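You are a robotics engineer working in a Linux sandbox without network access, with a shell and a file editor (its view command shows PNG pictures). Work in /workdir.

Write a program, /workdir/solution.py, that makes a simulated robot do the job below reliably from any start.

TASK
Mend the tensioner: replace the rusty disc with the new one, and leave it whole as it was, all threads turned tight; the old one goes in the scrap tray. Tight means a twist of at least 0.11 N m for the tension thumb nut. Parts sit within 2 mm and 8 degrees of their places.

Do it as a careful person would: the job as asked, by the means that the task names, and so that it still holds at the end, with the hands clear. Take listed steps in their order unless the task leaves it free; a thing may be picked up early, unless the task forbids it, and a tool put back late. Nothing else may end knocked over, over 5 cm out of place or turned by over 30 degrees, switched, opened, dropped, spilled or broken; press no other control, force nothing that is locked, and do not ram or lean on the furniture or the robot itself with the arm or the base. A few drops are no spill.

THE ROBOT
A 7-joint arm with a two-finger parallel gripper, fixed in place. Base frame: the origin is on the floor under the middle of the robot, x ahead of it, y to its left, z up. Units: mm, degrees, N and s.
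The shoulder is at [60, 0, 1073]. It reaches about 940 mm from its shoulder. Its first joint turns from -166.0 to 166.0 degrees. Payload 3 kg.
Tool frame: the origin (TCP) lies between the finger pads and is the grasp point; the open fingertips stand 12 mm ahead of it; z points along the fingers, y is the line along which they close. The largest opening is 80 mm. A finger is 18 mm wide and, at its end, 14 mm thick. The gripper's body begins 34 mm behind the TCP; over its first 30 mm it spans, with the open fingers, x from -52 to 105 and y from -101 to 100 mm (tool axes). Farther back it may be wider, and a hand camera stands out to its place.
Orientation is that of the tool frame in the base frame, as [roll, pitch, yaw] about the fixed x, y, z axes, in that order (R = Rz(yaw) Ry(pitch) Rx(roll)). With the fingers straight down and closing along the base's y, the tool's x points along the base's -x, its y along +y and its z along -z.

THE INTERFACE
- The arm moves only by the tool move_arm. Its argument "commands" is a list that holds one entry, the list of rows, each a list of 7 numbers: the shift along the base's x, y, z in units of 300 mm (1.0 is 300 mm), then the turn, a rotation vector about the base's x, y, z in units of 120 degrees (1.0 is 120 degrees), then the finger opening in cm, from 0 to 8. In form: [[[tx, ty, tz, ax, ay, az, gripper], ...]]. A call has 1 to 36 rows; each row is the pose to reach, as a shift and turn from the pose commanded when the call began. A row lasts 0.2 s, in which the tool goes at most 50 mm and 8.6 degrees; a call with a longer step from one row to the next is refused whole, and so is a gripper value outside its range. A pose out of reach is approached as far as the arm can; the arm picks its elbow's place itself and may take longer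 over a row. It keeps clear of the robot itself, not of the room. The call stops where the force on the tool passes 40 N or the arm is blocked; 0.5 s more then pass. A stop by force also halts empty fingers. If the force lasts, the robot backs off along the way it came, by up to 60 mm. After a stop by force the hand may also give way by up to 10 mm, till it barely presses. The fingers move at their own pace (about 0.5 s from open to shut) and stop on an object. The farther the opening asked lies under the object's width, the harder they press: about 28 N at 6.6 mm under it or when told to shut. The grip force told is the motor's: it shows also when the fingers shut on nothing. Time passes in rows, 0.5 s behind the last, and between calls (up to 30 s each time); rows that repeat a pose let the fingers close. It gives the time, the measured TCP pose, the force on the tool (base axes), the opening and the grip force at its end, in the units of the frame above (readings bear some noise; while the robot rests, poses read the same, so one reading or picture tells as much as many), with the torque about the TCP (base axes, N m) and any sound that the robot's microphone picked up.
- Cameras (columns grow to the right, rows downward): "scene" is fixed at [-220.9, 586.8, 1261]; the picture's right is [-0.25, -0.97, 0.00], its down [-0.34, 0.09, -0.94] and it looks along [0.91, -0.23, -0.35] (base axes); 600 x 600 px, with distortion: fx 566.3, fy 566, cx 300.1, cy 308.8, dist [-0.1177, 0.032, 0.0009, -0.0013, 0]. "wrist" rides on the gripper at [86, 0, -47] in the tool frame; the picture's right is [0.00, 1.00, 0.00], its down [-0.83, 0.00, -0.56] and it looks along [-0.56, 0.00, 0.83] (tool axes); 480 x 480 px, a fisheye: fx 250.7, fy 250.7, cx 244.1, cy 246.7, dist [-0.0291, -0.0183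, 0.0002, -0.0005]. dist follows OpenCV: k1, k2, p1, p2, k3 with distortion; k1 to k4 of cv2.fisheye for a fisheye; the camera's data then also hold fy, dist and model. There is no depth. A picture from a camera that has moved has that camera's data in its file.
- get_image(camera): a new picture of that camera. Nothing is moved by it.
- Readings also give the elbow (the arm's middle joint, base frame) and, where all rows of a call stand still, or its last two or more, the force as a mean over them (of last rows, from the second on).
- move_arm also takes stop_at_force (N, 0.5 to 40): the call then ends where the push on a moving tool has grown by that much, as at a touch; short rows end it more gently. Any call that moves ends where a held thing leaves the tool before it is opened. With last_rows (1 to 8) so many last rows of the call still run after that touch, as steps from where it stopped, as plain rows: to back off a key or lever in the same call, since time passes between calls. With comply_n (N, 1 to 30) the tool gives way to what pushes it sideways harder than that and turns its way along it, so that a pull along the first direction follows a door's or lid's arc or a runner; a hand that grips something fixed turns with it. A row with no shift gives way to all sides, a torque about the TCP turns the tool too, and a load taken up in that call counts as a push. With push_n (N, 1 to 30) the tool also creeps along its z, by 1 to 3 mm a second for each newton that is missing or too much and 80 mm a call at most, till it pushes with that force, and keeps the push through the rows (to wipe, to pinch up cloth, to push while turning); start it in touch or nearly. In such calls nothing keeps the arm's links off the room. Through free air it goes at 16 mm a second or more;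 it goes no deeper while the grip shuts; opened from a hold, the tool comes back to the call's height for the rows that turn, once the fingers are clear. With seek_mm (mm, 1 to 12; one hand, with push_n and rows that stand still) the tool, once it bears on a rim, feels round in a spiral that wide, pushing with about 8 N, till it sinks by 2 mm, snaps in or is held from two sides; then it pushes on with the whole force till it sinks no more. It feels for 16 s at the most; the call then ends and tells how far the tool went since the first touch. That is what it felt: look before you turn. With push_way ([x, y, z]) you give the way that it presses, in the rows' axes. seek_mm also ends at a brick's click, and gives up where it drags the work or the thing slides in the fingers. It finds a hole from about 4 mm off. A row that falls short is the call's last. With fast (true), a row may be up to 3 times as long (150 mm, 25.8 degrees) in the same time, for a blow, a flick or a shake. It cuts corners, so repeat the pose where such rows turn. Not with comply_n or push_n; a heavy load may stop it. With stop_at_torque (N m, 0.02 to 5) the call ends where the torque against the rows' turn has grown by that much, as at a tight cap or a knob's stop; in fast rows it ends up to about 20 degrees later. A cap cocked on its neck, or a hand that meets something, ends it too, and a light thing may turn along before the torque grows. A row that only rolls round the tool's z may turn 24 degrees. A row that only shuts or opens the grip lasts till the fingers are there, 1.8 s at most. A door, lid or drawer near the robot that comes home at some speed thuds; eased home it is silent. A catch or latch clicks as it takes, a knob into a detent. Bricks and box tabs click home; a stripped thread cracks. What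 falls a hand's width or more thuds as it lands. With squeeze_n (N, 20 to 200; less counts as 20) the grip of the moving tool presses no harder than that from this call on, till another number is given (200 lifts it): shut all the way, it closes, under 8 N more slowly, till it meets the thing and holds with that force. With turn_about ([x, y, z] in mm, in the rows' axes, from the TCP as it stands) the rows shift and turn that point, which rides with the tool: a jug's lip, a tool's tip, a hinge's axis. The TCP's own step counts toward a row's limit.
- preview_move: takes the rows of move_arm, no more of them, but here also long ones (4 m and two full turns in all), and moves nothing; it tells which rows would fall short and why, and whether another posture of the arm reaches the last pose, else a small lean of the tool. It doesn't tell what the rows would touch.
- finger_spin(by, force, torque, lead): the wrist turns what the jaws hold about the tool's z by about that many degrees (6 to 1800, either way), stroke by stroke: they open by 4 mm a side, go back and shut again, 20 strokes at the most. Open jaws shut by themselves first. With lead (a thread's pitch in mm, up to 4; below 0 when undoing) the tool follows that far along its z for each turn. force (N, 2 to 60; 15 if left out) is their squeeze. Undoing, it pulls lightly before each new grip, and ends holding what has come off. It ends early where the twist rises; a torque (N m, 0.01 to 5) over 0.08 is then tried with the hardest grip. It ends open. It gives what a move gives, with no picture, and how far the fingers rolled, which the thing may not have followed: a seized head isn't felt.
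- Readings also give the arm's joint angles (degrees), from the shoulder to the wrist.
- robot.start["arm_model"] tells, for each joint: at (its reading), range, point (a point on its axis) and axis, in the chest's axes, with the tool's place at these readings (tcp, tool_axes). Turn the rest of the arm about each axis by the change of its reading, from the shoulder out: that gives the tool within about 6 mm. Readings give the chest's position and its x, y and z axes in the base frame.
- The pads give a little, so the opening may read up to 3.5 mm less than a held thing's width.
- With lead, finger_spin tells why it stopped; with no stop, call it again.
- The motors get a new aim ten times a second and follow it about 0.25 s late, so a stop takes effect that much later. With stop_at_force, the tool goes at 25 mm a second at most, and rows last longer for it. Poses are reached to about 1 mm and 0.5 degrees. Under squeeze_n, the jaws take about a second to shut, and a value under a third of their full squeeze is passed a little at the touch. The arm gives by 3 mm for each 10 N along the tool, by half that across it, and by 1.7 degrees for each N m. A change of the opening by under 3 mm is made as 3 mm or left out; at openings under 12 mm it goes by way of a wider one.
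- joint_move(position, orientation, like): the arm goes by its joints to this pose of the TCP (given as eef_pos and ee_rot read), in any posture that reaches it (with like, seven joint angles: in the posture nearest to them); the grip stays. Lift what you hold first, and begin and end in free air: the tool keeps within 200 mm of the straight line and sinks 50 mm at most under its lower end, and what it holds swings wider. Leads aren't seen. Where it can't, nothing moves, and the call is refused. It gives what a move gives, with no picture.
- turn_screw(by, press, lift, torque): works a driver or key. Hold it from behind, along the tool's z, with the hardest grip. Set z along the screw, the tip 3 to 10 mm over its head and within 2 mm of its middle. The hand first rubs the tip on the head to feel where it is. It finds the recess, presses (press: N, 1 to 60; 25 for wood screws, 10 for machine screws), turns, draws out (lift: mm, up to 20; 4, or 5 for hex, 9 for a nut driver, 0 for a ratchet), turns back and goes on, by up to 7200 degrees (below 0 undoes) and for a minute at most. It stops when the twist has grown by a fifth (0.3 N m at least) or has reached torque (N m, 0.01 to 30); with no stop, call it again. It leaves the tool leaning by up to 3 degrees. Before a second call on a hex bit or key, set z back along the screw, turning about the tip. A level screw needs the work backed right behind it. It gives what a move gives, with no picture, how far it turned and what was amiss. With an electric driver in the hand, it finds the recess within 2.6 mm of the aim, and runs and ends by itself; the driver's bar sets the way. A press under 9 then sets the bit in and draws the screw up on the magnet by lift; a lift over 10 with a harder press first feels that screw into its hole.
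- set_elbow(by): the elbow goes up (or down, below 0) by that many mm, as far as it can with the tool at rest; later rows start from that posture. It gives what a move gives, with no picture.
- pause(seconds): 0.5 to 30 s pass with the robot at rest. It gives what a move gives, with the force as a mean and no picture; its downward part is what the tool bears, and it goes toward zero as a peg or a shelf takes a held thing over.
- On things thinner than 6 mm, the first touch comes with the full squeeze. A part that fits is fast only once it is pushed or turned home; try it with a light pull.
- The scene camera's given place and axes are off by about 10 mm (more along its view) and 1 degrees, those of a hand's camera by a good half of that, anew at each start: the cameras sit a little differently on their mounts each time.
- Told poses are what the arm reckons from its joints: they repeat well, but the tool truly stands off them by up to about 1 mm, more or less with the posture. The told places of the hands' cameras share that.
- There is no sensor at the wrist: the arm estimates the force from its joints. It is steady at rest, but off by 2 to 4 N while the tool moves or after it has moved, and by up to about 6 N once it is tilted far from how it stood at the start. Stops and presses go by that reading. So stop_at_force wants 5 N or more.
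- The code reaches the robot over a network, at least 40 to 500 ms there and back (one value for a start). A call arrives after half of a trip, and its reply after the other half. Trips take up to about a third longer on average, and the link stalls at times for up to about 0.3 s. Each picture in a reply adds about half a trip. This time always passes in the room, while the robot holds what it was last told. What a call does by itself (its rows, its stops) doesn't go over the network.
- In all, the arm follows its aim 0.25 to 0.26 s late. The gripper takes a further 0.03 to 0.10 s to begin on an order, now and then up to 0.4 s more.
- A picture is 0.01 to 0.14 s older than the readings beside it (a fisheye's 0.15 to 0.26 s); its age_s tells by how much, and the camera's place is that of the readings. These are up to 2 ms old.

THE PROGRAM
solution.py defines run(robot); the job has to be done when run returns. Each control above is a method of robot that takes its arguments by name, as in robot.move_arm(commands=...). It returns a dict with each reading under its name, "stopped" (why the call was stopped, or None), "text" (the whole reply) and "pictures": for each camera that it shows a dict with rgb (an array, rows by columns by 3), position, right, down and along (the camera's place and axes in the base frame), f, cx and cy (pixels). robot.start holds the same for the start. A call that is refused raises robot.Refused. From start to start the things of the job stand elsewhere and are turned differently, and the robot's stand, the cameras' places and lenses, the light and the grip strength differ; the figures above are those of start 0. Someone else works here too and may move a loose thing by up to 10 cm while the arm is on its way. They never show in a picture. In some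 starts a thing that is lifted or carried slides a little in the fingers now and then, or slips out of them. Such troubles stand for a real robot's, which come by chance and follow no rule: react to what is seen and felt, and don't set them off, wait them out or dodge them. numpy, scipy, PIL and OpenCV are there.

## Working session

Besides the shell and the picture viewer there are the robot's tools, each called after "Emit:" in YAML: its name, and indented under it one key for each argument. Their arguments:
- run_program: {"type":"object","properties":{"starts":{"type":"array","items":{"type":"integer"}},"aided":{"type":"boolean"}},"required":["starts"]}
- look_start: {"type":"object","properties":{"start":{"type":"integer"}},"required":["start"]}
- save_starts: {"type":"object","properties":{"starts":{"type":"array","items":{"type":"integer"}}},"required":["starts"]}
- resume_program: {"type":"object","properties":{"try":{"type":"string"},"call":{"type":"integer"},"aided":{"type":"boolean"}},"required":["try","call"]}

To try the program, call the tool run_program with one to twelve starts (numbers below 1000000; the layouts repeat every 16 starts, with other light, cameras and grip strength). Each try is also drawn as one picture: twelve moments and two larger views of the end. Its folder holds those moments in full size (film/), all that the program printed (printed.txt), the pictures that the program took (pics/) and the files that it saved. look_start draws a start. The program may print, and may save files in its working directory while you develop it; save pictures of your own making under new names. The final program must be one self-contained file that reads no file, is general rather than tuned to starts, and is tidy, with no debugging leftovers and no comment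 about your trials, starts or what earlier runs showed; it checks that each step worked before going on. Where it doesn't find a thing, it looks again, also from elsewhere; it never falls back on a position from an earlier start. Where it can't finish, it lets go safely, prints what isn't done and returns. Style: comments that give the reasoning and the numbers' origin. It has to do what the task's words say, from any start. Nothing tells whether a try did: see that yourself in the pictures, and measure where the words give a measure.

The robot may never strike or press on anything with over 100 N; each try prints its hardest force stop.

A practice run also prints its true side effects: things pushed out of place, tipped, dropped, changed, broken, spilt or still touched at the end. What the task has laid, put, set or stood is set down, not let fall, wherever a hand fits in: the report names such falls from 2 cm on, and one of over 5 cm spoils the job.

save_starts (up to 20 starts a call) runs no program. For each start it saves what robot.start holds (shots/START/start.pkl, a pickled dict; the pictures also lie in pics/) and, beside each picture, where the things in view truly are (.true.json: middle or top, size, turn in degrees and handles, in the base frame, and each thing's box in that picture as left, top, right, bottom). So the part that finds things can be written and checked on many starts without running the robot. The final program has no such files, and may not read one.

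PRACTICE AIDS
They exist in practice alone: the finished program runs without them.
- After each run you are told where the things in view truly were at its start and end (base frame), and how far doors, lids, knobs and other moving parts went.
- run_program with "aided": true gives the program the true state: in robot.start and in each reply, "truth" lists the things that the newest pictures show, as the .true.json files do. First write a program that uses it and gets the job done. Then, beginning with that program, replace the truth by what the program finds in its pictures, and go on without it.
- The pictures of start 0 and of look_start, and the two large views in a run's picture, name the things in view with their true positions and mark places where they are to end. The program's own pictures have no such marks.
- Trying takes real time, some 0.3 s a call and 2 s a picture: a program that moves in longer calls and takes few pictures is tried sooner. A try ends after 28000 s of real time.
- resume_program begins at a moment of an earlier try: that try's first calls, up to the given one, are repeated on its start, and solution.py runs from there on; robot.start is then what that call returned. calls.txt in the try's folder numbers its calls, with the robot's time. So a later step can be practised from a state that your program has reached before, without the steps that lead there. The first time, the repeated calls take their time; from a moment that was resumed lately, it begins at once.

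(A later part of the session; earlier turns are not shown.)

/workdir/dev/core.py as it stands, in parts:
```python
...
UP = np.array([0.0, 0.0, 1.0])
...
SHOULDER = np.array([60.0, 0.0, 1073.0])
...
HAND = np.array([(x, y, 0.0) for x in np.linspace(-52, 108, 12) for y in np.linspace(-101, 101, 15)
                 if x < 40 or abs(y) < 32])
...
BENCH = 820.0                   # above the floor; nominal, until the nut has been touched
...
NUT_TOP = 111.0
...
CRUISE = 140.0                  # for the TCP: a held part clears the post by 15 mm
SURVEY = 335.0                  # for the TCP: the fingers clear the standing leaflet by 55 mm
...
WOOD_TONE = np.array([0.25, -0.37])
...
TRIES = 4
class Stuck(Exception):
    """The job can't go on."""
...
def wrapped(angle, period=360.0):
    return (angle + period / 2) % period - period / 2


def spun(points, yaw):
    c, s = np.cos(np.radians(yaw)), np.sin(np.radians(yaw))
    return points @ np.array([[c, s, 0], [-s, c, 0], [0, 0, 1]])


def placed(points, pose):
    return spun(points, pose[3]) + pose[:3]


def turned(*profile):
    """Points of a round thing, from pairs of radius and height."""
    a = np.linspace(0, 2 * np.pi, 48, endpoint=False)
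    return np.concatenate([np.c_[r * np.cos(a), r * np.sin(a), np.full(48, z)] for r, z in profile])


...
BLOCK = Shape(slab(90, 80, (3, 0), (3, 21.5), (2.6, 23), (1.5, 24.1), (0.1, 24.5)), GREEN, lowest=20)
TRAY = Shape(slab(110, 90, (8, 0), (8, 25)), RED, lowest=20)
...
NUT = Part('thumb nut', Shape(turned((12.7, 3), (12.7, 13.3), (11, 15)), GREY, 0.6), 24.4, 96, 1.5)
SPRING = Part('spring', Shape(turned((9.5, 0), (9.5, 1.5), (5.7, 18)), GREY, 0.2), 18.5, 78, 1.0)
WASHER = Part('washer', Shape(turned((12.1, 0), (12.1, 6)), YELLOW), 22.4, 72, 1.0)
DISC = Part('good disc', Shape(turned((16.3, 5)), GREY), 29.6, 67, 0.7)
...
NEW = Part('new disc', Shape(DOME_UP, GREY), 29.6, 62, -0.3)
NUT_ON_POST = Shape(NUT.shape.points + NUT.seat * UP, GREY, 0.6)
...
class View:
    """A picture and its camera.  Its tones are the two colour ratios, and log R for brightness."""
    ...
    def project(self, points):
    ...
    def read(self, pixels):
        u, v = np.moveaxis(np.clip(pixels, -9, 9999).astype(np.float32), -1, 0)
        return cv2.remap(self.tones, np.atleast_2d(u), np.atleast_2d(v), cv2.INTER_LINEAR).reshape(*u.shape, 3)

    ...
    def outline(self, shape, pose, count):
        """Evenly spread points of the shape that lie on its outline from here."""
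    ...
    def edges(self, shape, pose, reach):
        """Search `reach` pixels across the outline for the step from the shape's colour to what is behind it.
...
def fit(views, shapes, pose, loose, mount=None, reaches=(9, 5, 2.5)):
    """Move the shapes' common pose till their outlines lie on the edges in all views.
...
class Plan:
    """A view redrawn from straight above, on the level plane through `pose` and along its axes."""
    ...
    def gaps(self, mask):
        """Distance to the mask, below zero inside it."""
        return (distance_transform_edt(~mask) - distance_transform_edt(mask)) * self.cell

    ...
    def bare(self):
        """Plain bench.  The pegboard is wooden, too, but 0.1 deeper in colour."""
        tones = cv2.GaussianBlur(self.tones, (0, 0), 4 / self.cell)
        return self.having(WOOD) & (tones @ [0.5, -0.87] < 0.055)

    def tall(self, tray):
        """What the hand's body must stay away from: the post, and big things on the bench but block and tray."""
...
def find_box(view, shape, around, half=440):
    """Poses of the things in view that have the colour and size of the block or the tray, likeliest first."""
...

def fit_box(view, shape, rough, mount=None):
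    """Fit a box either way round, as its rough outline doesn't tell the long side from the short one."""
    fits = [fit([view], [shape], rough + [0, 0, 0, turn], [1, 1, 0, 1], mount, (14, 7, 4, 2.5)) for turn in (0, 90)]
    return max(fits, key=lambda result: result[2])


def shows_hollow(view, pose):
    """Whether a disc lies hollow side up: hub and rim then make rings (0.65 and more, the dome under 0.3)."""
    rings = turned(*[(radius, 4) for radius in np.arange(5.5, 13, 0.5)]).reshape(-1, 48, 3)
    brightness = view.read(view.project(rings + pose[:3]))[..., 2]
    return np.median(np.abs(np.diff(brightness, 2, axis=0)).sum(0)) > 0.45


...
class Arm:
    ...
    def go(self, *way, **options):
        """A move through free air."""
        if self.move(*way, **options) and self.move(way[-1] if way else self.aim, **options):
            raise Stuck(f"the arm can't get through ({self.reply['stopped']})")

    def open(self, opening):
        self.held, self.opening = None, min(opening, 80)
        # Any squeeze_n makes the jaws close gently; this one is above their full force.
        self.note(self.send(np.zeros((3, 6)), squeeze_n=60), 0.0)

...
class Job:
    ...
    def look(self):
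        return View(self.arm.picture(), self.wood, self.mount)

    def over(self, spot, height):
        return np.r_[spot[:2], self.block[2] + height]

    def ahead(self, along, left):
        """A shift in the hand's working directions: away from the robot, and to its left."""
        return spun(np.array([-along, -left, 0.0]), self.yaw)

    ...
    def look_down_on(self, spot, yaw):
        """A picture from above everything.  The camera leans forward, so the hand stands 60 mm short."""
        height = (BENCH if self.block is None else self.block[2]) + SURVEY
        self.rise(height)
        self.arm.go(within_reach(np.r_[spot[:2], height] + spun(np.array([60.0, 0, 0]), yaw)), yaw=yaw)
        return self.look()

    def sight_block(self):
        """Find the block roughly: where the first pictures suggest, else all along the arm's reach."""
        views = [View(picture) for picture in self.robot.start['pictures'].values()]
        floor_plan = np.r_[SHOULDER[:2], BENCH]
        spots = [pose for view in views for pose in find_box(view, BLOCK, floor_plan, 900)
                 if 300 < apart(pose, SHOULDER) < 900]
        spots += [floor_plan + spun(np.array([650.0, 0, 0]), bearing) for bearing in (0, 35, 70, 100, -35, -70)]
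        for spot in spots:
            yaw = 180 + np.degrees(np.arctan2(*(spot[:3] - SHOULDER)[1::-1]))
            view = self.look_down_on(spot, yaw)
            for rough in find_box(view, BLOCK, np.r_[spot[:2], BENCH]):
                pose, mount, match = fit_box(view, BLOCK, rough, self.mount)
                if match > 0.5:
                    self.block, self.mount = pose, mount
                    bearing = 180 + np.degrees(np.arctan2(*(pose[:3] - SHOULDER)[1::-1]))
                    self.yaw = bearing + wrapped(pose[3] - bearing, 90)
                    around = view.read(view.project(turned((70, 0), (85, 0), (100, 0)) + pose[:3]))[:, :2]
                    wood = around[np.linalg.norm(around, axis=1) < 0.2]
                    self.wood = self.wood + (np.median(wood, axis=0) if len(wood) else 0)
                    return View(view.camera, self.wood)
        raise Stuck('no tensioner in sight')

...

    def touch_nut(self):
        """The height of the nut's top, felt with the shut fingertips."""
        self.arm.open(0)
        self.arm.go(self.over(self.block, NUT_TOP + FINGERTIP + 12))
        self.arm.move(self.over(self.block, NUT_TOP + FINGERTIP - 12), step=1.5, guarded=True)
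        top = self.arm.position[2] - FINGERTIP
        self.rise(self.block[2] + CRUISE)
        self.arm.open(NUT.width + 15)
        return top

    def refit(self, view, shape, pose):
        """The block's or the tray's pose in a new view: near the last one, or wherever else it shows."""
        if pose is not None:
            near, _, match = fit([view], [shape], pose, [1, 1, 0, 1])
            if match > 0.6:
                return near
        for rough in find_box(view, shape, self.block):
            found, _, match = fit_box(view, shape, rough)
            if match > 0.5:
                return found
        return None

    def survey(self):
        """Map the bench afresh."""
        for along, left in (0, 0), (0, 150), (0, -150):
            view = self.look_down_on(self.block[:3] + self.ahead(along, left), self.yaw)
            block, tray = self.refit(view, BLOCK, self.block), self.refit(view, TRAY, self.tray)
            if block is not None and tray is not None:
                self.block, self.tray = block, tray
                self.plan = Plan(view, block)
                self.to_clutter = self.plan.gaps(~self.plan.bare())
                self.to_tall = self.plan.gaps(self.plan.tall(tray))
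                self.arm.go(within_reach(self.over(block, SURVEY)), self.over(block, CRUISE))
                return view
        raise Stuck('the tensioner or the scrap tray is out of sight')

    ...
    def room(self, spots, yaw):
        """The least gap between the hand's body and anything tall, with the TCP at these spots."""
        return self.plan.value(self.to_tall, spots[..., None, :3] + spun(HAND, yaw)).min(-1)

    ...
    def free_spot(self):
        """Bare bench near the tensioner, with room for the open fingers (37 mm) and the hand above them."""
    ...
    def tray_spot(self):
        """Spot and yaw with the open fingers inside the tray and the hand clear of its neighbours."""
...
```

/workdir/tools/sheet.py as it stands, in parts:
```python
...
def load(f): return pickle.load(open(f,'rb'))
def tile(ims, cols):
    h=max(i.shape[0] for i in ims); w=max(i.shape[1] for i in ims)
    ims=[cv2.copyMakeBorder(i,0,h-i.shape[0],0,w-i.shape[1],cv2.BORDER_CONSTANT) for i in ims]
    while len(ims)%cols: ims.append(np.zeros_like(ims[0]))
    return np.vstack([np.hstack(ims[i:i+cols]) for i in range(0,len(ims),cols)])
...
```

```bash
cd /workdir && cat dev/t9.py && cat dev/cal.py && cat tools/aided.py && cat tools/sheet.py
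```

```text
import sys; sys.path.insert(0,'dev'); sys.path.insert(0,'tools')
from core import *
import pickle,glob,time
from sheet import tile,load
np.set_printoptions(precision=2,suppress=True,linewidth=200)
DIRS=sorted(glob.glob('runs/014_start*'))+['runs/013_start3','runs/013_start8','runs/013_start10']
cal=load('dev/cal.pkl'); ims=[]
for d in DIRS:
    t=time.time()
    j=Job.__new__(Job); j.wood=WOOD_TONE; j.mount=np.zeros(6); j.lies={}; j.tray=None; j.yaw=225.
    P=lambda n:load(f'{d}/{n}.pkl')
    v=View(P('s0')); x=cal[d]
    rough=find_box(v,BLOCK,np.r_[x[6:8],820]); pose,mount,m=fit_box(v,BLOCK,rough[0],j.mount)
    out=[len(rough),(pose-x[6:10])[:2],round(m,2)]
    around=v.read(v.project(turned((70,0),(85,0),(100,0))+pose[:3]))[:,:2]; j.wood=j.wood+np.median(around[np.linalg.norm(around,axis=1)<.2],0)
    views=[View(v.camera,j.wood)]; ms=[]
    for n in ['c0','c5','c4','c3','c2','s1','c1']:
        views.append(View(P(n),j.wood,mount)); pose,mount,m=fit(views,[BLOCK],pose,[1,1,0,1],mount,(24,10,4)); ms.append(m)
    pose,mount,m=fit(views,[BLOCK,NUT_ON_POST],pose,[1,1,0,1],mount,(6,4,2.5)); j.block,j.mount=pose,mount
    out+=[round(min(ms),2),round(m,2),(pose-x[6:10])[:2],mount-x[:6]]
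    v=View(P('s0'),j.wood,mount); j.tray=j.refit(v,TRAY,None); tr=[q for q in v.camera['truth'] if q['name']=='scrap tray'][0]
    out+=['tray',j.tray[:2]-tr['top'][:2],round(wrapped(j.tray[3]-tr['yaw'],180),1),round(fit([v],[TRAY],j.tray,[1,1,0,1])[2],2)]
    j.plan=Plan(v,pose); j.to_clutter=j.plan.gaps(~j.plan.bare()); j.to_tall=j.plan.gaps(j.plan.tall(j.tray))
    im=cv2.remap(v.camera['rgb'],*np.moveaxis(v.project(j.plan.points).astype(np.float32),-1,0),cv2.INTER_LINEAR)[...,::-1].copy()
    im[(j.to_clutter<0)]//=2; im[j.to_tall<0,2]=200
    px=lambda p:tuple(((spun(p[:3]-pose[:3],-pose[3])[:2]+440)/2).astype(int))
    j.lies[NEW]=pose[:3]+j.ahead(-40,122)
    for part in NUT,SPRING,WASHER,DISC: j.lies[part]=j.free_spot(); cv2.circle(im,px(j.lies[part]),7,(0,255,255),1)
    s,yaw=j.tray_spot(); out+=[yaw,j.room(s,yaw).round()]
    for p in spun(HAND,yaw)+s: cv2.circle(im,px(p),1,(255,255,0),-1)
    if np.cos(np.radians(pose[3]+45))<0: im=im[::-1,::-1]
    ims.append(im[::-1][110:340,50:420])
    ms=[]
    for n in ['spring_above','disc_post','nut_post']:
        try: b,_,m=fit([View(P(n),j.wood,mount)],[BLOCK],pose,[1,1,0,1]); ms+=[(b-pose)[:2],round(m,2)]
        except FileNotFoundError: pass
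    print(d[9:],*out,'\n       ',*ms,round(time.time()-t,1))
cv2.imwrite('view/a.png',tile(ims,4))
import sys; sys.path.insert(0,'dev'); sys.path.insert(0,'tools')
from v0 import *
np.set_printoptions(precision=2,suppress=True,linewidth=200)
NUT=turned([(12.8,99),(12.8,109.3),(11.1,111)])
BLK=box(90,80,3,[(0,0),(0,21.5),(.4,23),(1.5,24.1),(3,24.5)])
def calib(views,pose):
    x=np.r_[np.zeros(6),pose]
    for reach in (24,12,6,3,2):
        obs=[]
        for v in views:
            v.remount(x[:6]); P,m,n=edges(v,green(v),BLK,x[6:10],reach); k=P[:,2]>20; obs.append((v,P[k],m[k],n[k]))
            if reach<=8: obs.append((v,*edges(v,dark(v),NUT,x[6:10],reach,60)))
        def res(x,split=False):
            for v in views: v.remount(x[:6])
            r=[np.sum((v.project(place(P,x[6:10]))-m)*n,1) for v,P,m,n in obs]
            if split: return r
            return np.concatenate(r+[x[:3]/30,x[3:6]/3,[(x[8]-820)*30]])
        x=least_squares(res,x,loss='cauchy',f_scale=reach/4,max_nfev=15).x
    return x,res(x,True)
if __name__=='__main__':
    out={}
    for d in DIRS:
        ps=[load(f'{d}/{n}.pkl') for n in ['s0','s1']+[f'c{i}' for i in range(9)]]
        T=np.array(truth(ps[2],'tensioner block')[0]['centre']); views=[View(p) for p in ps]
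        x,r=calib(views,np.r_[T[:2],820,-45]); out[d]=x
        x2,r2=calib([views[i] for i in (0,1,2,3,4,5,6)],np.r_[T[:2],820,-45])
        print(d[5:],x[:6],x[6:8]-T[:2],x[9].round(1),'rms',np.array([1.48*np.median(np.abs(np.concatenate(r[k::2]))) for k in(0,1)]),x2-x)
    pickle.dump(out,open('dev/cal.pkl','wb'))
class Aided(Arm):
    def go(s, *a, **k):
        r = Arm.go(s, *a, **k)
        if not r['stopped'] and not k:
            s.cp = s.cp + 0.2 * (s.pos - s.cp); s.cr = Rot.from_rotvec(0.2 * (s.rot * s.cr.inv()).as_rotvec()) * s.cr
        s.watch(); return r
    held = None; last = {}; rel = None
    def key(s, t):
        n = t['name']
        if n == 'disc':
            c = np.array(t['centre'])
            if 'new' not in s.last and c[2] < 860: return 'new'
            if 'disc' not in s.last: return 'disc'
            return min(('new', 'disc'), key=lambda k: np.linalg.norm(np.array(s.last[k]['centre']) - c) + 200 * (abs(s.last[k]['tilt'] - t['tilt']) > 120) if k in s.last else 1e9)
        if n == 'scrap tray': return 'tray' if 'top' in t else None
        return {'release washer': 'washer', 'beehive spring': 'spring', 'tension thumb nut': 'nut', 'rusty disc': 'rusty', 'tensioner block': 'block', 'pegboard': 'board', 'tensioner leaflet': 'leaflet'}.get(n)
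    def watch(s, r=None):
        r = r or s.r
        for l in r['text'].split('\n'):
            if not l.startswith(('clock', 'eef', 'ee_rot', 'wrist_f', 'ft_t', 'gripper_w', 'finger_f', 'joint', 'elbow', 'chest', 'mean f', 'the tool went', 'fingers rolled', 'strokes')) and 'as much as was asked' not in l and 'it sank' not in l and 'camera' not in l and 'picture' not in l: print('  TEXT', r.get('clock'), l[:150])
        for t in r.get('truth') or []:
            k = s.key(t)
            if not k: continue
            c = np.array(t.get('centre', t.get('top')))
            if k == s.held:
                rel = np.r_[s.rot.inv().apply(c - s.pos), t['tilt']]
                if s.rel is None or np.abs(rel - s.rel).max() > 1.6: print('  INHAND', s.r['clock'], k, np.round(rel, 1).tolist(), 'w', s.r['gripper_width'], 'at', s.pos); s.rel = rel
            elif k in s.last and (np.linalg.norm(c - s.last[k].get('centre', s.last[k].get('top'))) > 2.5): print('  MOVED', s.r['clock'], k, s.last[k].get('centre', s.last[k].get('top')), s.last[k]['yaw'], '->', c, t['yaw'], t.get('tilt'))
            s.last[k] = t
    def snap(s, name, cam='wrist'):
        d = Arm.snap(s, name, cam); s.watch(dict(truth=d['truth'], text='clock')); return d
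    def xy(s, k): return np.array([*s.last[k].get('centre', s.last[k].get('top'))[:2], 0])

class Lost(Exception): pass
def reach(z): return 88 + np.sqrt(719 ** 2 - (z + 207 - 1073) ** 2) - 8
def within(P):
    d = P[:2] - [60, 0]; n = np.linalg.norm(d)
    return np.r_[np.array([60, 0]) + d * min(1, reach(P[2]) / n), P[2]]

def run(robot):
    import sys; sys.stdout = open('log.txt', 'w', buffering=1)
    a = Aided(robot); a.watch()
    try: job(robot, a)
    except Lost as e:
        print('LOST', e); a.held = None
        a.go(a.cp + Z * max(0, 1000 - a.cp[2]), D); a.snap('lost0'); a.snap('lost_scene', 'scene')
        a.go(within(a.xy('washer') * 0 + a.cp - 40 * V + Z * 80), D); a.snap('lost1')
        print({k: (t.get('centre'), t.get('tilt')) for k, t in a.last.items()})
D = down(225)
def job(robot, a):
    T = a.xy('nut')
    a.go(a.cp + Z * max(0, 1160 - a.cp[2]))
    a.go(within(T + Z * 1150 - 60 * V - 30 * U), D); a.snap('s0'); T = a.xy('nut')
    a.go(within(T + Z * 1050 - 40 * V - 140 * U), D); a.snap('s1'); T = a.xy('nut')
    for i, (du, dv, z, yaw) in enumerate([(0, 0, 1020, 225), (0, 0, 960, 225), (0, 0, 960, 140), (0, 0, 960, 310), (0, 0, 960, 395), (0, 0, 1020, 395), (-40, -30, 975, 310), (-60, -10, 975, 225), (0, -60, 975, 225)]):
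        if abs((down(yaw) * a.cr.inv()).magnitude()) > 2.5: a.go(rot=D)
        a.go(within(T + du * U + dv * V + Z * z), down(yaw), astep=8); a.snap(f'c{i}'); T = a.xy('nut')
    a.go(T + Z * 955, D, grip=0, hold=3, squeeze_n=60); a.snap('closed')
    a.go(T + Z * 935, D, step=2, stop_at_force=7, hold=0); print('nut top', a.pos[2] - 12)
    a.go(T + Z * 955, D); a.go(grip=42, hold=3); a.go(T + Z * 929.5, D, step=8); a.snap('nut_at')
    a.held = 'nut'; tot = 0
    for i in range(5):
        a.r = robot.finger_spin(by=-1800, lead=-1.0, force=20); a.sync(); a.watch(); tot += a.r['fingers rolled']
        if a.r['stopped']: break
    a.show(f'unscrewed {tot}'); a.grip = 0
    def check(name, w):
        if abs(a.r['gripper_width'] - w) > 2: raise Lost(f'{name} w {a.r["gripper_width"]} at {a.pos} t {a.r["clock"]}')
    a.go(a.cp + Z * 20, step=6, squeeze_n=60); check('nut', 25)
    a.go(rot=down(310)) if abs((D * a.cr.inv()).magnitude()) > 2 else None
    a.go(T + Z * 960, D); a.snap('nut_up'); check('nut', 25)
    T = a.xy('washer'); B = a.xy('new')
    parks = {n: B + U * u + V * -75 for n, u in dict(nut=-135, spring=-85, washer=-35, disc=15).items()}
    def put(P, z, w, name, R=D):
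        a.go(P + Z * 960, R); check(name, w); a.go(P + Z * (z + 8), R, step=25); check(name, w)
        a.go(P + Z * (z - 4), R, step=2, stop_at_force=7, hold=0); check(name, w); print('put', name, np.round(a.pos - P, 1).tolist()); a.snap(name + '_put')
        a.go(grip=w + 10, hold=3); a.held = None
        a.go(P + Z * (z + 50), R, step=10); a.snap(name + '_left'); a.go(P + Z * 965, R)
    put(parks['nut'], 833.5, 25, 'nut')
    for name, z, w, foot in [('spring', 911, 19, 898), ('washer', 905.3, 23, 892), ('disc', 899.5, 30, 887), ('rusty', 894.4, 30, 882)]:
        a.go(T + Z * 965, D, grip=w + 15); a.snap(name + '_above'); T = a.xy(name)
        a.go(T + Z * 950, D); a.go(T + Z * (z + 8), D, step=20); a.go(T + Z * z, D, step=3, stop_at_force=9, hold=0)
        a.go(grip=0, hold=6); a.held = name; a.rel = None; a.snap(name + '_shut'); check(name, w)
        a.go(T + Z * 960, D, step=8); a.snap(name + '_up'); check(name, w)
        if name != 'rusty': put(parks[name], 820 + z - foot, w, name)
    S = a.xy('tray'); a.go(within(T + (S - T) * .3 - 30 * V + Z * 1060), D); a.snap('tray0'); S = a.xy('tray'); check('rusty', 30)
    obs = [T + 15 * (U * np.cos(t) + V * np.sin(t)) for t in np.arange(0, 6.3, .5)] + [T + U * (((a.xy('leaflet') - T) @ U - 215) if 'leaflet' in a.last else 255) + V * v for v in range(-150, 80, 10)] + [T + U * u + V * 90 for u in range(50, 260, 10)]
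    def clear(yaw):
        q = down(yaw).inv().apply(np.array(obs) - S)
        return min(np.hypot(np.maximum(0, np.maximum(x0 - q[:, 0], q[:, 0] - x1)), np.maximum(0, np.abs(q[:, 1]) - y)).min() for x0, x1, y in [(-52, 35, 101), (35, 108, 30)])
    S0 = S; best = []
    for du in (0, -8, -16):
        for dv in (0, -6):
            S = S0 + du * U + dv * V; best += [(min(clear(y), 25) - .02 * abs(y - 225) + .1 * (du + dv), y, du, dv) for y in range(135, 330, 10)]
    _, yaw, du, dv = max(best); S = S0 + du * U + dv * V; print('tray yaw', yaw, du, dv, clear(yaw))
    a.go(rot=down(yaw)); a.go(S + Z * 1000, down(yaw)); a.snap('tray1')
    put(S, 836.5, 30, 'rusty', down(yaw))
    for name, dz, w, z in [('new', 12, 30, 894), ('disc', 12.7, 30, 899.5), ('washer', 13, 23, 905), ('spring', 13, 19, 911), ('nut', 13.5, 25, 929)]:
        P = a.xy(name); zp = (840 if name == 'new' else 820) + dz
        a.go(P + Z * 965, D, grip=w + 15); a.snap(name + '_high'); P = a.xy(name); a.go(P + Z * (zp + 45), D); a.snap(name + '_over'); P = a.xy(name)
        a.go(P + Z * (zp + 15), D); a.go(P + Z * zp, D, step=5, stop_at_force=9, hold=0)
        a.go(grip=0, hold=6); a.held = name; a.rel = None; a.snap(name + '_shut2'); check(name, w)
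        a.go(P + Z * (zp + 15), D, step=5); check(name, w)
        a.go(P + Z * 965, D); check(name, w); a.go(T + Z * 965, D); a.snap(name + '_post'); check(name, w)
        if 'block' in a.last and np.linalg.norm(a.xy('block') - T) > 1.5: T = a.xy('block')
        a.go(T + Z * 945, D, step=8); check(name, w)
        a.go(T + Z * 928, D, step=1.5, stop_at_force=7, hold=0); print('touch', name, np.round(a.pos - T, 1).tolist(), (a.r['stopped'] or '')[:30]); check(name, w)
        if name == 'nut' and a.pos[2] < 937.5: break
        a.r = robot.move_arm(commands=[[[0, 0, 0, 0, 0, 0, 0]] * 3], push_n=5, seek_mm=4); a.sync(); a.watch(); print('seek', np.round(a.pos - T, 1).tolist())
        if name == 'nut': break
        a.snap(name + '_seated'); a.go(grip=w + 12, hold=3); a.held = None; a.go(T + Z * 965, D, step=10); a.snap(name + '_done')
    tot = 0
    for i in range(5):
        a.r = robot.finger_spin(by=1800, lead=1.0, force=20, torque=0.2); a.sync(); a.watch(); tot += a.r['fingers rolled']; print('spin', tot, a.r['eef_pos'], a.r['ee_rot'], a.last['nut'])
        if a.r['stopped']: break
        a.grip = 38; a.go(a.xy('nut') + Z * (935 - tot / 360), down(a.r['ee_rot'][2]), step=3)
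    a.show(f'tight {tot}'); print(a.last['nut']['yaw'], a.last['washer']['yaw'])
    for i in range(2):
        a.go(grip=0, hold=5, squeeze_n=200); t0 = a.r['ft_torque'][2]
        a.go(rot=a.cr * Rot.from_euler('z', 4, degrees=True), astep=2, hold=0); t1 = a.r['ft_torque'][2]
        a.go(grip=36, hold=3); print('twist', t0, t1, a.r['ft_torque'][2], a.last['nut']['yaw'], a.last['washer']['yaw'])
    a.held = None; a.go(a.cp + Z * 40, step=10); a.snap('end')
import sys, pickle, numpy as np, cv2
def load(f): return pickle.load(open(f,'rb'))
def tile(ims, cols):
    h=max(i.shape[0] for i in ims); w=max(i.shape[1] for i in ims)
    ims=[cv2.copyMakeBorder(i,0,h-i.shape[0],0,w-i.shape[1],cv2.BORDER_CONSTANT) for i in ims]
    while len(ims)%cols: ims.append(np.zeros_like(ims[0]))
    return np.vstack([np.hstack(ims[i:i+cols]) for i in range(0,len(ims),cols)])
if __name__=='__main__':
    out=sys.argv[1]; cols=int(sys.argv[2]); sc=float(sys.argv[3]); ims=[]
    for f in sys.argv[4:]:
        im=load(f)['rgb'][::-1,::-1,::-1].copy()
        im=cv2.resize(im,None,fx=sc,fy=sc,interpolation=cv2.INTER_CUBIC)
        cv2.putText(im,f.split('/')[-1][:-4],(5,20),0,0.6,(0,255,255),1)
        ims.append(im)
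    cv2.imwrite(out,tile(ims,cols))
```

```bash
cd /workdir && export OMP_NUM_THREADS=1 OPENBLAS_NUM_THREADS=1 && cat > dev/t10.py <<'EOF'
import sys; sys.path.insert(0,'dev'); sys.path.insert(0,'tools')
from core import *
import pickle,glob,time
from sheet import tile,load
np.set_printoptions(precision=2,suppress=True,linewidth=200)
cal=load('dev/cal.pkl')
def draw(v,shape,pose,reach=3,sc=1):
    im=cv2.resize(v.camera['rgb'][...,::-1].copy(),None,fx=sc,fy=sc,interpolation=cv2.INTER_CUBIC)
    for p in v.project(placed(v.outline(shape,pose,72),pose)): cv2.circle(im,tuple(((p+.5)*sc).astype(int)),1,(0,255,255),-1)
    for p in v.edges(shape,pose,reach)[1]: cv2.circle(im,tuple(((p+.5)*sc).astype(int)),1,(255,0,255),-1)
    return im
if __name__=='__main__':
  d=sys.argv[1]; P=lambda n:load(f'{d}/{n}.pkl'); x=cal[d]; print(x)
  v=View(P('s0')); rough=find_box(v,BLOCK,np.r_[x[6:8],820]); pose,mount,m=fit_box(v,BLOCK,rough[0],np.zeros(6)); print(pose,mount,m)
  around=v.read(v.project(turned((70,0),(85,0),(100,0))+pose[:3]))[:,:2]; wood=WOOD_TONE+np.median(around[np.linalg.norm(around,axis=1)<.2],0)
  views=[View(v.camera,wood,mount)]; ims=[draw(views[0],BLOCK,pose)]
  for n in ['c0','c5','c4','c3','c2','s1','c1']:
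    views.append(View(P(n),wood,mount)); ims.append(draw(views[-1],BLOCK,pose,24)); pose,mount,m=fit(views,[BLOCK],pose,[1,1,0,1],mount,(24,10,4)); print(n,pose,mount,m)
  cv2.imwrite('view/a.png',tile(ims,4))
EOF
python3 dev/t10.py runs/014_start2; python3 -c "
import pickle,numpy as np
np.set_printoptions(precision=2,suppress=True,linewidth=200)
for k,v in pickle.load(open('dev/cal.pkl','rb')).items(): print(k,v)"
```

```text
[ -1.44  -5.61 -14.87   0.14   0.02  -0.26 434.91 505.04 820.   -45.13]
[444.41 517.96 820.   134.82] [  0.     4.86 -14.14   0.71  -0.21  -0.14] 0.88
c0 [444.58 517.4  820.   134.55] [ -0.     6.01 -10.3    0.53  -0.02  -0.57] 0.86
c5 [444.94 517.04 820.   134.9 ] [ -0.5    6.24 -10.14   0.47  -0.08  -0.22] 0.5192307692307693
c4 [444.76 516.56 820.   134.36] [-0.58  4.92 -9.34  0.64  0.08 -0.87] 0.45098039215686275
c3 [433.52 506.59 820.   136.16] [ 2.33 42.49  4.44 -6.88  0.09  0.8 ] 0.36538461538461536
c2 [435.26 508.52 820.   131.34] [-3.58 38.21  3.98 -5.54  0.59 -4.55] 0.07692307692307693
s1 [435.32 508.37 820.   130.5 ] [-2.61 36.34  2.44 -5.21  0.98 -4.99] 0.057692307692307696
c1 [435.44 507.78 820.   131.02] [-0.7  32.96 -0.47 -4.75  1.18 -4.48] 0.057692307692307696
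runs/014_start1 [ -4.86   2.22  -5.1    0.57  -0.72  -0.6  646.47 505.86 820.   -44.47]
runs/014_start11 [  2.35  -3.65   5.43   0.     0.51  -1.13 471.47 611.57 820.   -45.22]
runs/014_start12 [ -3.37   4.99   4.1    0.34  -0.59   0.36 575.55 576.08 820.   -44.78]
runs/014_start13 [ -1.65  -2.71  -3.1   -0.32  -0.78   0.39 506.51 647.29 820.   -44.86]
runs/014_start14 [ -5.07  -0.84  -0.85   0.07   0.33  -0.45 611.2  470.38 820.   -45.08]
runs/014_start15 [ -0.37  -3.81   1.59   0.43  -0.3   -0.22 540.76 540.59 820.   -45.06]
runs/014_start2 [ -1.44  -5.61 -14.87   0.14   0.02  -0.26 434.91 505.04 820.   -45.13]
runs/014_start4 [ -1.21 -14.38  -4.66   0.46  -0.25  -0.1  576.54 505.27 820.   -44.75]
runs/014_start5 [ -0.32  -1.39  -7.79   0.16  -0.41  -0.2  540.1  540.94 820.   -44.83]
runs/014_start6 [ -1.45  -1.37   5.91   0.14   0.01   0.54 433.66 576.81 820.   -44.76]
runs/014_start7 [ -3.46  -6.66  16.55   0.04   0.66   0.66 505.23 575.7  820.   -44.77]
runs/014_start9 [ -0.72  -1.24  -0.93   0.39   0.21  -0.44 505.94 434.51 820.   -45.16]
runs/013_start3 [ -3.16  -7.16 -15.34   0.42  -0.34   0.27 540.51 470.96 820.   -44.87]
runs/013_start8 [ -5.62   0.02   2.54   0.35  -0.5   -0.2  506.08 646.63 820.   -45.05]
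runs/013_start10 [  2.95   0.5   -4.52   0.52   0.35  -0.24 575.83 433.06 820.   -45.07]
```

View /workdir/view/a.png

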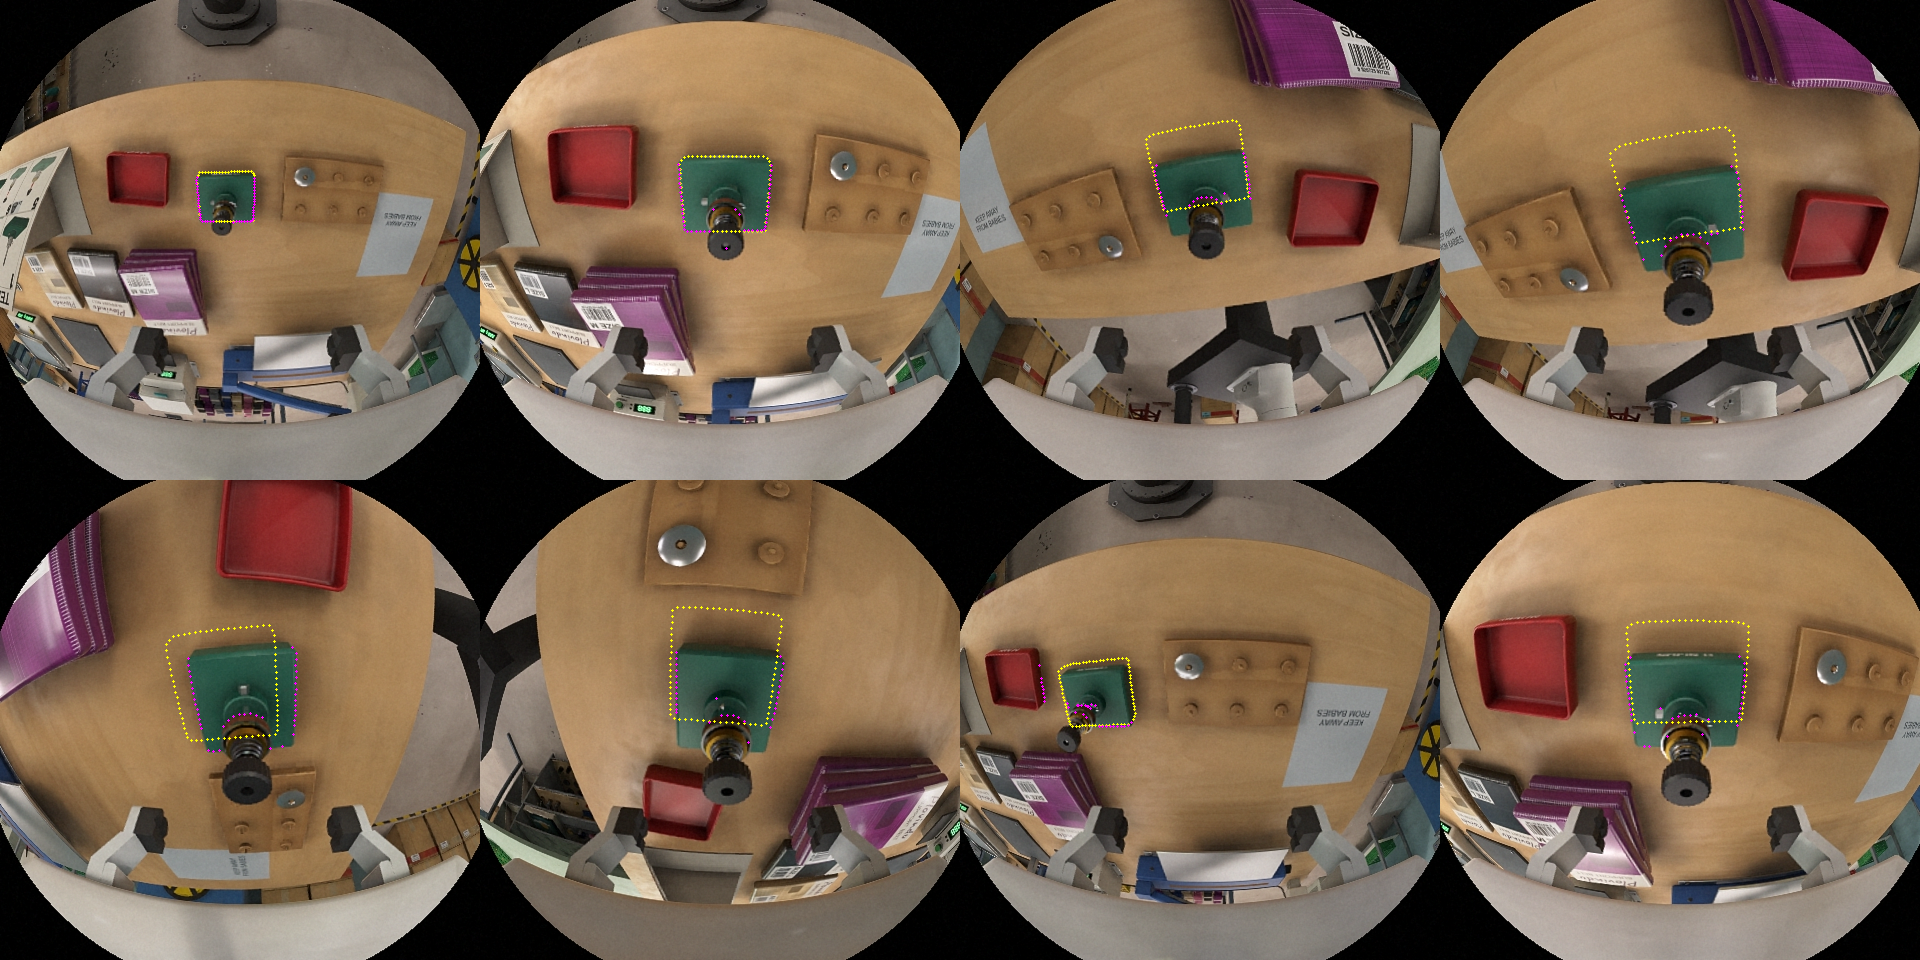

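```bash
cd /workdir && export OMP_NUM_THREADS=1 OPENBLAS_NUM_THREADS=1 && python3 - <<'EOF'
import re
s=open('dev/core.py').read()
old=s[s.index('def fit_box('):s.index('def shows_hollow')]
new='''def sight_box(view, shape, around, any_height=False):
    """The pose of the block or the tray, wherever it shows, or None."""
    for rough in find_box(view, shape, around):
        # The rough outline doesn't tell the long side from the short one.
        fits = [fit([view], [shape], rough + [0, 0, 0, turn], [1, 1, any_height, 1], reaches=(14, 7, 4, 2.5))
                for turn in (0, 90)]
        pose, _, match = max(fits, key=lambda result: result[2])
        if match > 0.5:
            return pose
    return None


def rough_mount(views, sightings):
    """The block's pose and the camera's mount, as far as its shift goes.

    Each view alone puts the block off by that shift, which turns with the hand.
    """
    rows = np.concatenate([np.c_[np.eye(3, 2), -view.axes.T] for view in views])
    seen = np.concatenate([pose[:3] - BENCH * UP for pose in sightings])
    found = np.linalg.lstsq(rows, seen, rcond=0.05)[0]
    return np.r_[found[:2], BENCH, sightings[-1][3]], np.r_[found[2:], 0, 0, 0]


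'''
s=s.replace(old,new)
old=s[s.index('            for rough in find_box(view, BLOCK, np.r_[spot[:2], BENCH]):'):s.index('    def touch_nut')]
new='''            pose = sight_box(view, BLOCK, np.r_[spot[:2], BENCH], any_height=True)
            if pose is not None:
                bearing = 180 + np.degrees(np.arctan2(*(pose[:3] - SHOULDER)[1::-1]))
                self.yaw = bearing + wrapped(pose[3] - bearing, 90)
                around = view.read(view.project(turned((70, 0), (85, 0), (100, 0)) + pose[:3]))[:, :2]
                wood = around[np.linalg.norm(around, axis=1) < 0.2]
                self.wood = self.wood + (np.median(wood, axis=0) if len(wood) else 0)
                self.block = np.r_[pose[:2], BENCH, pose[3]]
                return View(view.camera, self.wood)
        raise Stuck('no tensioner in sight')

    def calibrate(self):
        """Fit the camera's mount on block and nut: turns about the post fix its axis, shifts the camera's aim."""
        self.mount = np.zeros(6)
        views, sightings = [self.sight_block()], []
        for left, height, turn in ((0, 210, 0), (0, 210, 170), (0, CRUISE, 170), (0, CRUISE, 85),
                                   (0, CRUISE, -85), (70, 200, 0), (0, CRUISE, 0)):
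            self.arm.go(self.over(self.block, height) + self.ahead(0, left), yaw=self.yaw + turn)
            views.append(self.look())
            sightings.append(sight_box(views[-1], BLOCK, self.block, any_height=True))
            if sightings[-1] is None:
                return False
            if len(sightings) > 1:
                self.block, mount = rough_mount(views[1:], sightings)
        self.block, mount, match = fit(views, [BLOCK], self.block, [1, 1, 0, 1], mount, (12, 6, 3))
        if match < 0.4:
            return False        # the views disagree: the block has been moved meanwhile
        # Pictures can't tell a high bench from a low camera, but a touch can.
        self.block[2] = self.touch_nut() - NUT_TOP
        self.block, self.mount, match = fit(views, [BLOCK, NUT_ON_POST], self.block, [1, 1, 0, 1], mount, (6, 4, 2.5))
        return match > 0.5 and abs(self.block[2] - BENCH) < 10

    def find_tensioner(self):
        if not any(self.calibrate() for _ in range(TRIES)):
            raise Stuck("the pictures don't agree on the tensioner's place")

'''
s=s.replace(old,new)
old=s[s.index('        for rough in find_box(view, shape, self.block):'):s.index('    def survey')]
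s=s.replace(old,'        return sight_box(view, shape, self.block)\n\n')
s=s.replace("height = (BENCH if self.block is None else self.block[2]) + SURVEY","height = BENCH + SURVEY")
open('dev/core.py','w').write(s)
EOF
cat > dev/t9.py <<'EOF'
import sys; sys.path.insert(0,'dev'); sys.path.insert(0,'tools')
from core import *
import pickle,glob,time
from sheet import tile,load
np.set_printoptions(precision=2,suppress=True,linewidth=200)
DIRS=sorted(glob.glob('runs/014_start*'))+['runs/013_start3','runs/013_start8','runs/013_start10']
cal=load('dev/cal.pkl'); ims=[]; store={}
for d in DIRS:
    t=time.time()
    j=Job.__new__(Job); j.wood=WOOD_TONE; j.mount=np.zeros(6); j.lies={}; j.tray=None; j.yaw=225.
    P=lambda n:load(f'{d}/{n}.pkl')
    v=View(P('s0')); x=cal[d]
    pose=sight_box(v,BLOCK,np.r_[x[6:8],820],True)
    out=[(pose-x[6:10])[:3]]
    around=v.read(v.project(turned((70,0),(85,0),(100,0))+pose[:3]))[:,:2]; j.wood=j.wood+np.median(around[np.linalg.norm(around,axis=1)<.2],0)
    views=[View(v.camera,j.wood)]; ss=[]; pose[2]=820
    for n in ['c0','c5','c4','c3','c2','s1','c1']:
        views.append(View(P(n),j.wood)); ss.append(sight_box(views[-1],BLOCK,pose,True))
        if len(ss)>1: pose,mount=rough_mount(views[1:],ss)
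        if len(ss) in(2,7): out+=[(pose-x[6:10])[:2]]
    pose,mount,m0=fit(views,[BLOCK],pose,[1,1,0,1],mount,(12,6,3))
    pose,mount,m=fit(views,[BLOCK,NUT_ON_POST],pose,[1,1,0,1],mount,(6,4,2.5)); j.block,j.mount=pose,mount
    store[d]=(pose,mount,j.wood)
    out+=[round(m0,2),round(m,2),(pose-x[6:10])[:2],mount-x[:6]]
    v=View(P('s0'),j.wood,mount); j.tray=j.refit(v,TRAY,None); tr=[q for q in v.camera['truth'] if q['name']=='scrap tray'][0]
    out+=['\n     tray',j.tray[:2]-tr['top'][:2],round(wrapped(j.tray[3]-tr['yaw'],180),1),round(fit([v],[TRAY],j.tray,[1,1,0,1])[2],2)]
    j.plan=Plan(v,pose); j.to_clutter=j.plan.gaps(~j.plan.bare()); j.to_tall=j.plan.gaps(j.plan.tall(j.tray))
    im=cv2.remap(v.camera['rgb'],*np.moveaxis(v.project(j.plan.points).astype(np.float32),-1,0),cv2.INTER_LINEAR)[...,::-1].copy()
    im[(j.to_clutter<0)]//=2; im[j.to_tall<0,2]=200
    px=lambda p:tuple(((spun(p[:3]-pose[:3],-pose[3])[:2]+440)/2).astype(int))
    j.lies[NEW]=pose[:3]+j.ahead(-40,122)
    try:
      for part in NUT,SPRING,WASHER,DISC: j.lies[part]=j.free_spot(); cv2.circle(im,px(j.lies[part]),7,(0,255,255),1)
    except Stuck as e: out+=[e]
    s,yaw=j.tray_spot(); out+=[round(yaw),j.room(s,yaw).round()]
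    for p in spun(HAND,yaw)+s: cv2.circle(im,px(p),1,(255,255,0),-1)
    if np.cos(np.radians(pose[3]+45))<0: im=im[::-1,::-1]
    im=im[::-1][110:340,30:420].copy(); cv2.putText(im,d[14:],(5,20),0,.6,(0,255,255),1); ims.append(im)
    ms=[]
    for n in ['spring_above','disc_post','nut_post']:
        try: b,_,m=fit([View(P(n),j.wood,mount)],[BLOCK],pose,[1,1,0,1]); ms+=[(b-pose)[:2],round(m,2)]
        except FileNotFoundError: pass
    print(d[9:],*out,*ms,round(time.time()-t,1))
cv2.imwrite('view/a.png',tile(ims,4)); pickle.dump(store,open('dev/cal2.pkl','wb'))
EOF
python3 dev/t9.py
```

```text
start1 [  1.12  -0.9  -13.91] [ 0.09 -0.07] [ 1.15 -0.44] 0.65 0.66 [-0.05  0.02] [ 0.36 -0.78 -0.88  0.31  0.11 -0.08] 
     tray [-3.94  1.81] 0.6 0.91 165 25.0 [0.25 0.5 ] 0.8 [0.13 0.11] 0.86 [1.11 0.36] 0.82 3.6
start11 [3.38 1.4  0.65] [-0.24 -0.29] [ 1.14 -0.14] 0.71 0.67 [ 0.   -0.06] [-0.09 -0.59 -0.76  0.23 -0.03  0.09] 
     tray [-2.4  -0.81] -0.4 0.91 270 28.0 [-0.36  0.11] 0.78 [-0.24 -0.21] 0.8 [-0.42  0.09] 0.78 3.1
start12 [-4.43 -5.   -6.74] [-0.18  0.09] [-1.46  1.29] 0.65 0.71 [-0.01  0.04] [-0.17 -0.51 -1.04  0.22 -0.05  0.04] 
     tray [-4.3   0.59] 0.1 0.92 150 33.0 [-0.28 -0.33] 0.78 [ 0.33 -0.07] 0.82 [ 0.56 -0.54] 0.82 4.1
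start13 [ 8.64  3.19 -6.97] [ 0.12 -0.17] [ 1.05 -0.44] 0.67 0.69 [-0.05  0.03] [ 0.18 -0.93 -0.95  0.31  0.05 -0.07] 
     tray [-2.98  1.85] 0.1 0.94 135 30.0 [-1.08 -0.53] 0.78 [-1.34 -0.29] 0.8 [-1.04 -0.48] 0.78 3.9
start14 [-1.09  6.91 -7.1 ] [-0.1   0.02] [ 1.1  -0.11] 0.65 0.59 [0.04 0.02] [-0.34 -0.51 -0.9   0.19 -0.12  0.24] 
     tray [-4.28  0.47] 1.0 0.97 225 8.0 [-0.14  0.01] 0.78 [-0.22  0.25] 0.86 [ 0.26 -0.08] 0.76 4.4
start15 [ 3.24 -0.45 -3.62] [-0.05 -0.06] [ 1.16 -0.16] 0.68 0.6 [-0.01  0.04] [ 0.26 -0.85 -0.88  0.29  0.07 -0.14] 
     tray [-4.27  0.79] -0.8 0.63 390 24.0 [-0.28  0.19] 0.76 [-0.08  0.24] 0.82 [0.66 0.62] 0.8 4.5
start2 [  9.85  10.99 -15.95] [-0.08  0.01] [-1.84  1.86] 0.68 0.66 [ 0.05 -0.02] [ 0.27 -0.92 -0.87  0.3   0.07 -0.13] 
     tray [-4.56  1.11] -0.2 0.89 225 26.0 [-0.13  0.17] 0.83 [-0.32  0.17] 0.85 [-0.43  0.31] 0.8 5.8
start4 [11.46  9.62 -3.36] [-0.06 -0.23] [0.62 0.17] 0.65 0.59 [0.06 0.06] [ 0.61 -1.34 -0.71  0.45  0.17 -0.29] 
     tray [-2.26  3.21] -1.5 0.94 no free place on the bench 225 20.0 [-0.52  0.07] 0.79 [-0.12  0.03] 0.83 [-0.34 -0.01] 0.79 5.0
start5 [  8.05   3.35 -15.68] [-0.11  0.05] [ 3.15 -2.95] 0.65 0.5 [-0.06  0.04] [ 0.18 -1.61 -1.94  0.51  0.05 -0.27] 
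     tray [-6.28  3.94] -1.2 0.89 no free place on the bench 270 26.0 [ 0.12 -0.27] 0.78 [0.06 0.24] 0.86 [0.13 0.21] 0.82 4.4
start6 [-1.15  1.21 -2.37] [-0.02  0.08] [ 0.76 -0.13] 0.7 0.69 [0.03 0.05] [ 0.21 -0.74 -0.63  0.3   0.08 -0.12] 
     tray [-4.56  0.57] -0.4 0.94 225 10.0 [-0.13 -0.1 ] 0.78 [0.23 0.09] 0.88 [ 0.11 -0.04] 0.78 4.7
start7 [-7.33  3.95 10.99] [-0.15 -0.25] [ 0.26 -0.33] 0.67 0.7 [0.11 0.08] [ 0.42 -0.68 -0.26  0.32  0.13 -0.27] 
     tray [-3.83  2.44] -0.1 0.91 315 26.0 [-0.01 -0.27] 0.84 4.7
start9 [  1.52   2.86 -10.29] [0.2  0.23] [0.99 0.04] 0.68 0.68 [-0.   -0.01] [-0.02 -1.1  -1.42  0.36 -0.01 -0.03] 
     tray [-4.32  1.5 ] -1.2 0.63 390 18.0 [-0.41  1.03] 0.82 [-0.23 -0.06] 0.84 [-0.33  0.15] 0.74 4.7
start3 [ 10.46  11.4  -18.26] [-0.23  0.1 ] [-1.71  1.76] 0.65 0.66 [0.08 0.02] [ 0.28 -1.18 -0.95  0.38  0.09 -0.16] 
     tray [-4.2   1.78] 0.7 0.94 255 6.0 [-0.4  -0.15] 0.81 [-0.13 -0.19] 0.85 [-0.17  0.04] 0.83 4.6
start8 [-1.95  0.05 -4.8 ] [-0.11 -0.38] [ 0.89 -0.74] 0.68 0.71 [-0.01  0.03] [ 0.15 -0.43 -0.46  0.18  0.06 -0.15] 
     tray [-3.68  1.39] -0.4 0.86 255 34.0 [-0.57 -0.56] 0.74 [-0.08 -0.02] 0.82 [-0.59 -0.08] 0.76 4.7
start10 [  2.25   0.1  -11.96] [-0.9 -1.2] [-1.03 -1.  ] 0.37 0.5 [-0.21  0.71] [ 0.09 -0.34 -1.29  0.25 -0.12 -0.14] 
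     tray [-0.98  1.65] 0.7 0.54 210 25.0 [0.19 0.34] 0.82 [-0.4   0.06] 0.88 [-0.58 -0.2 ] 0.8 5.4
```

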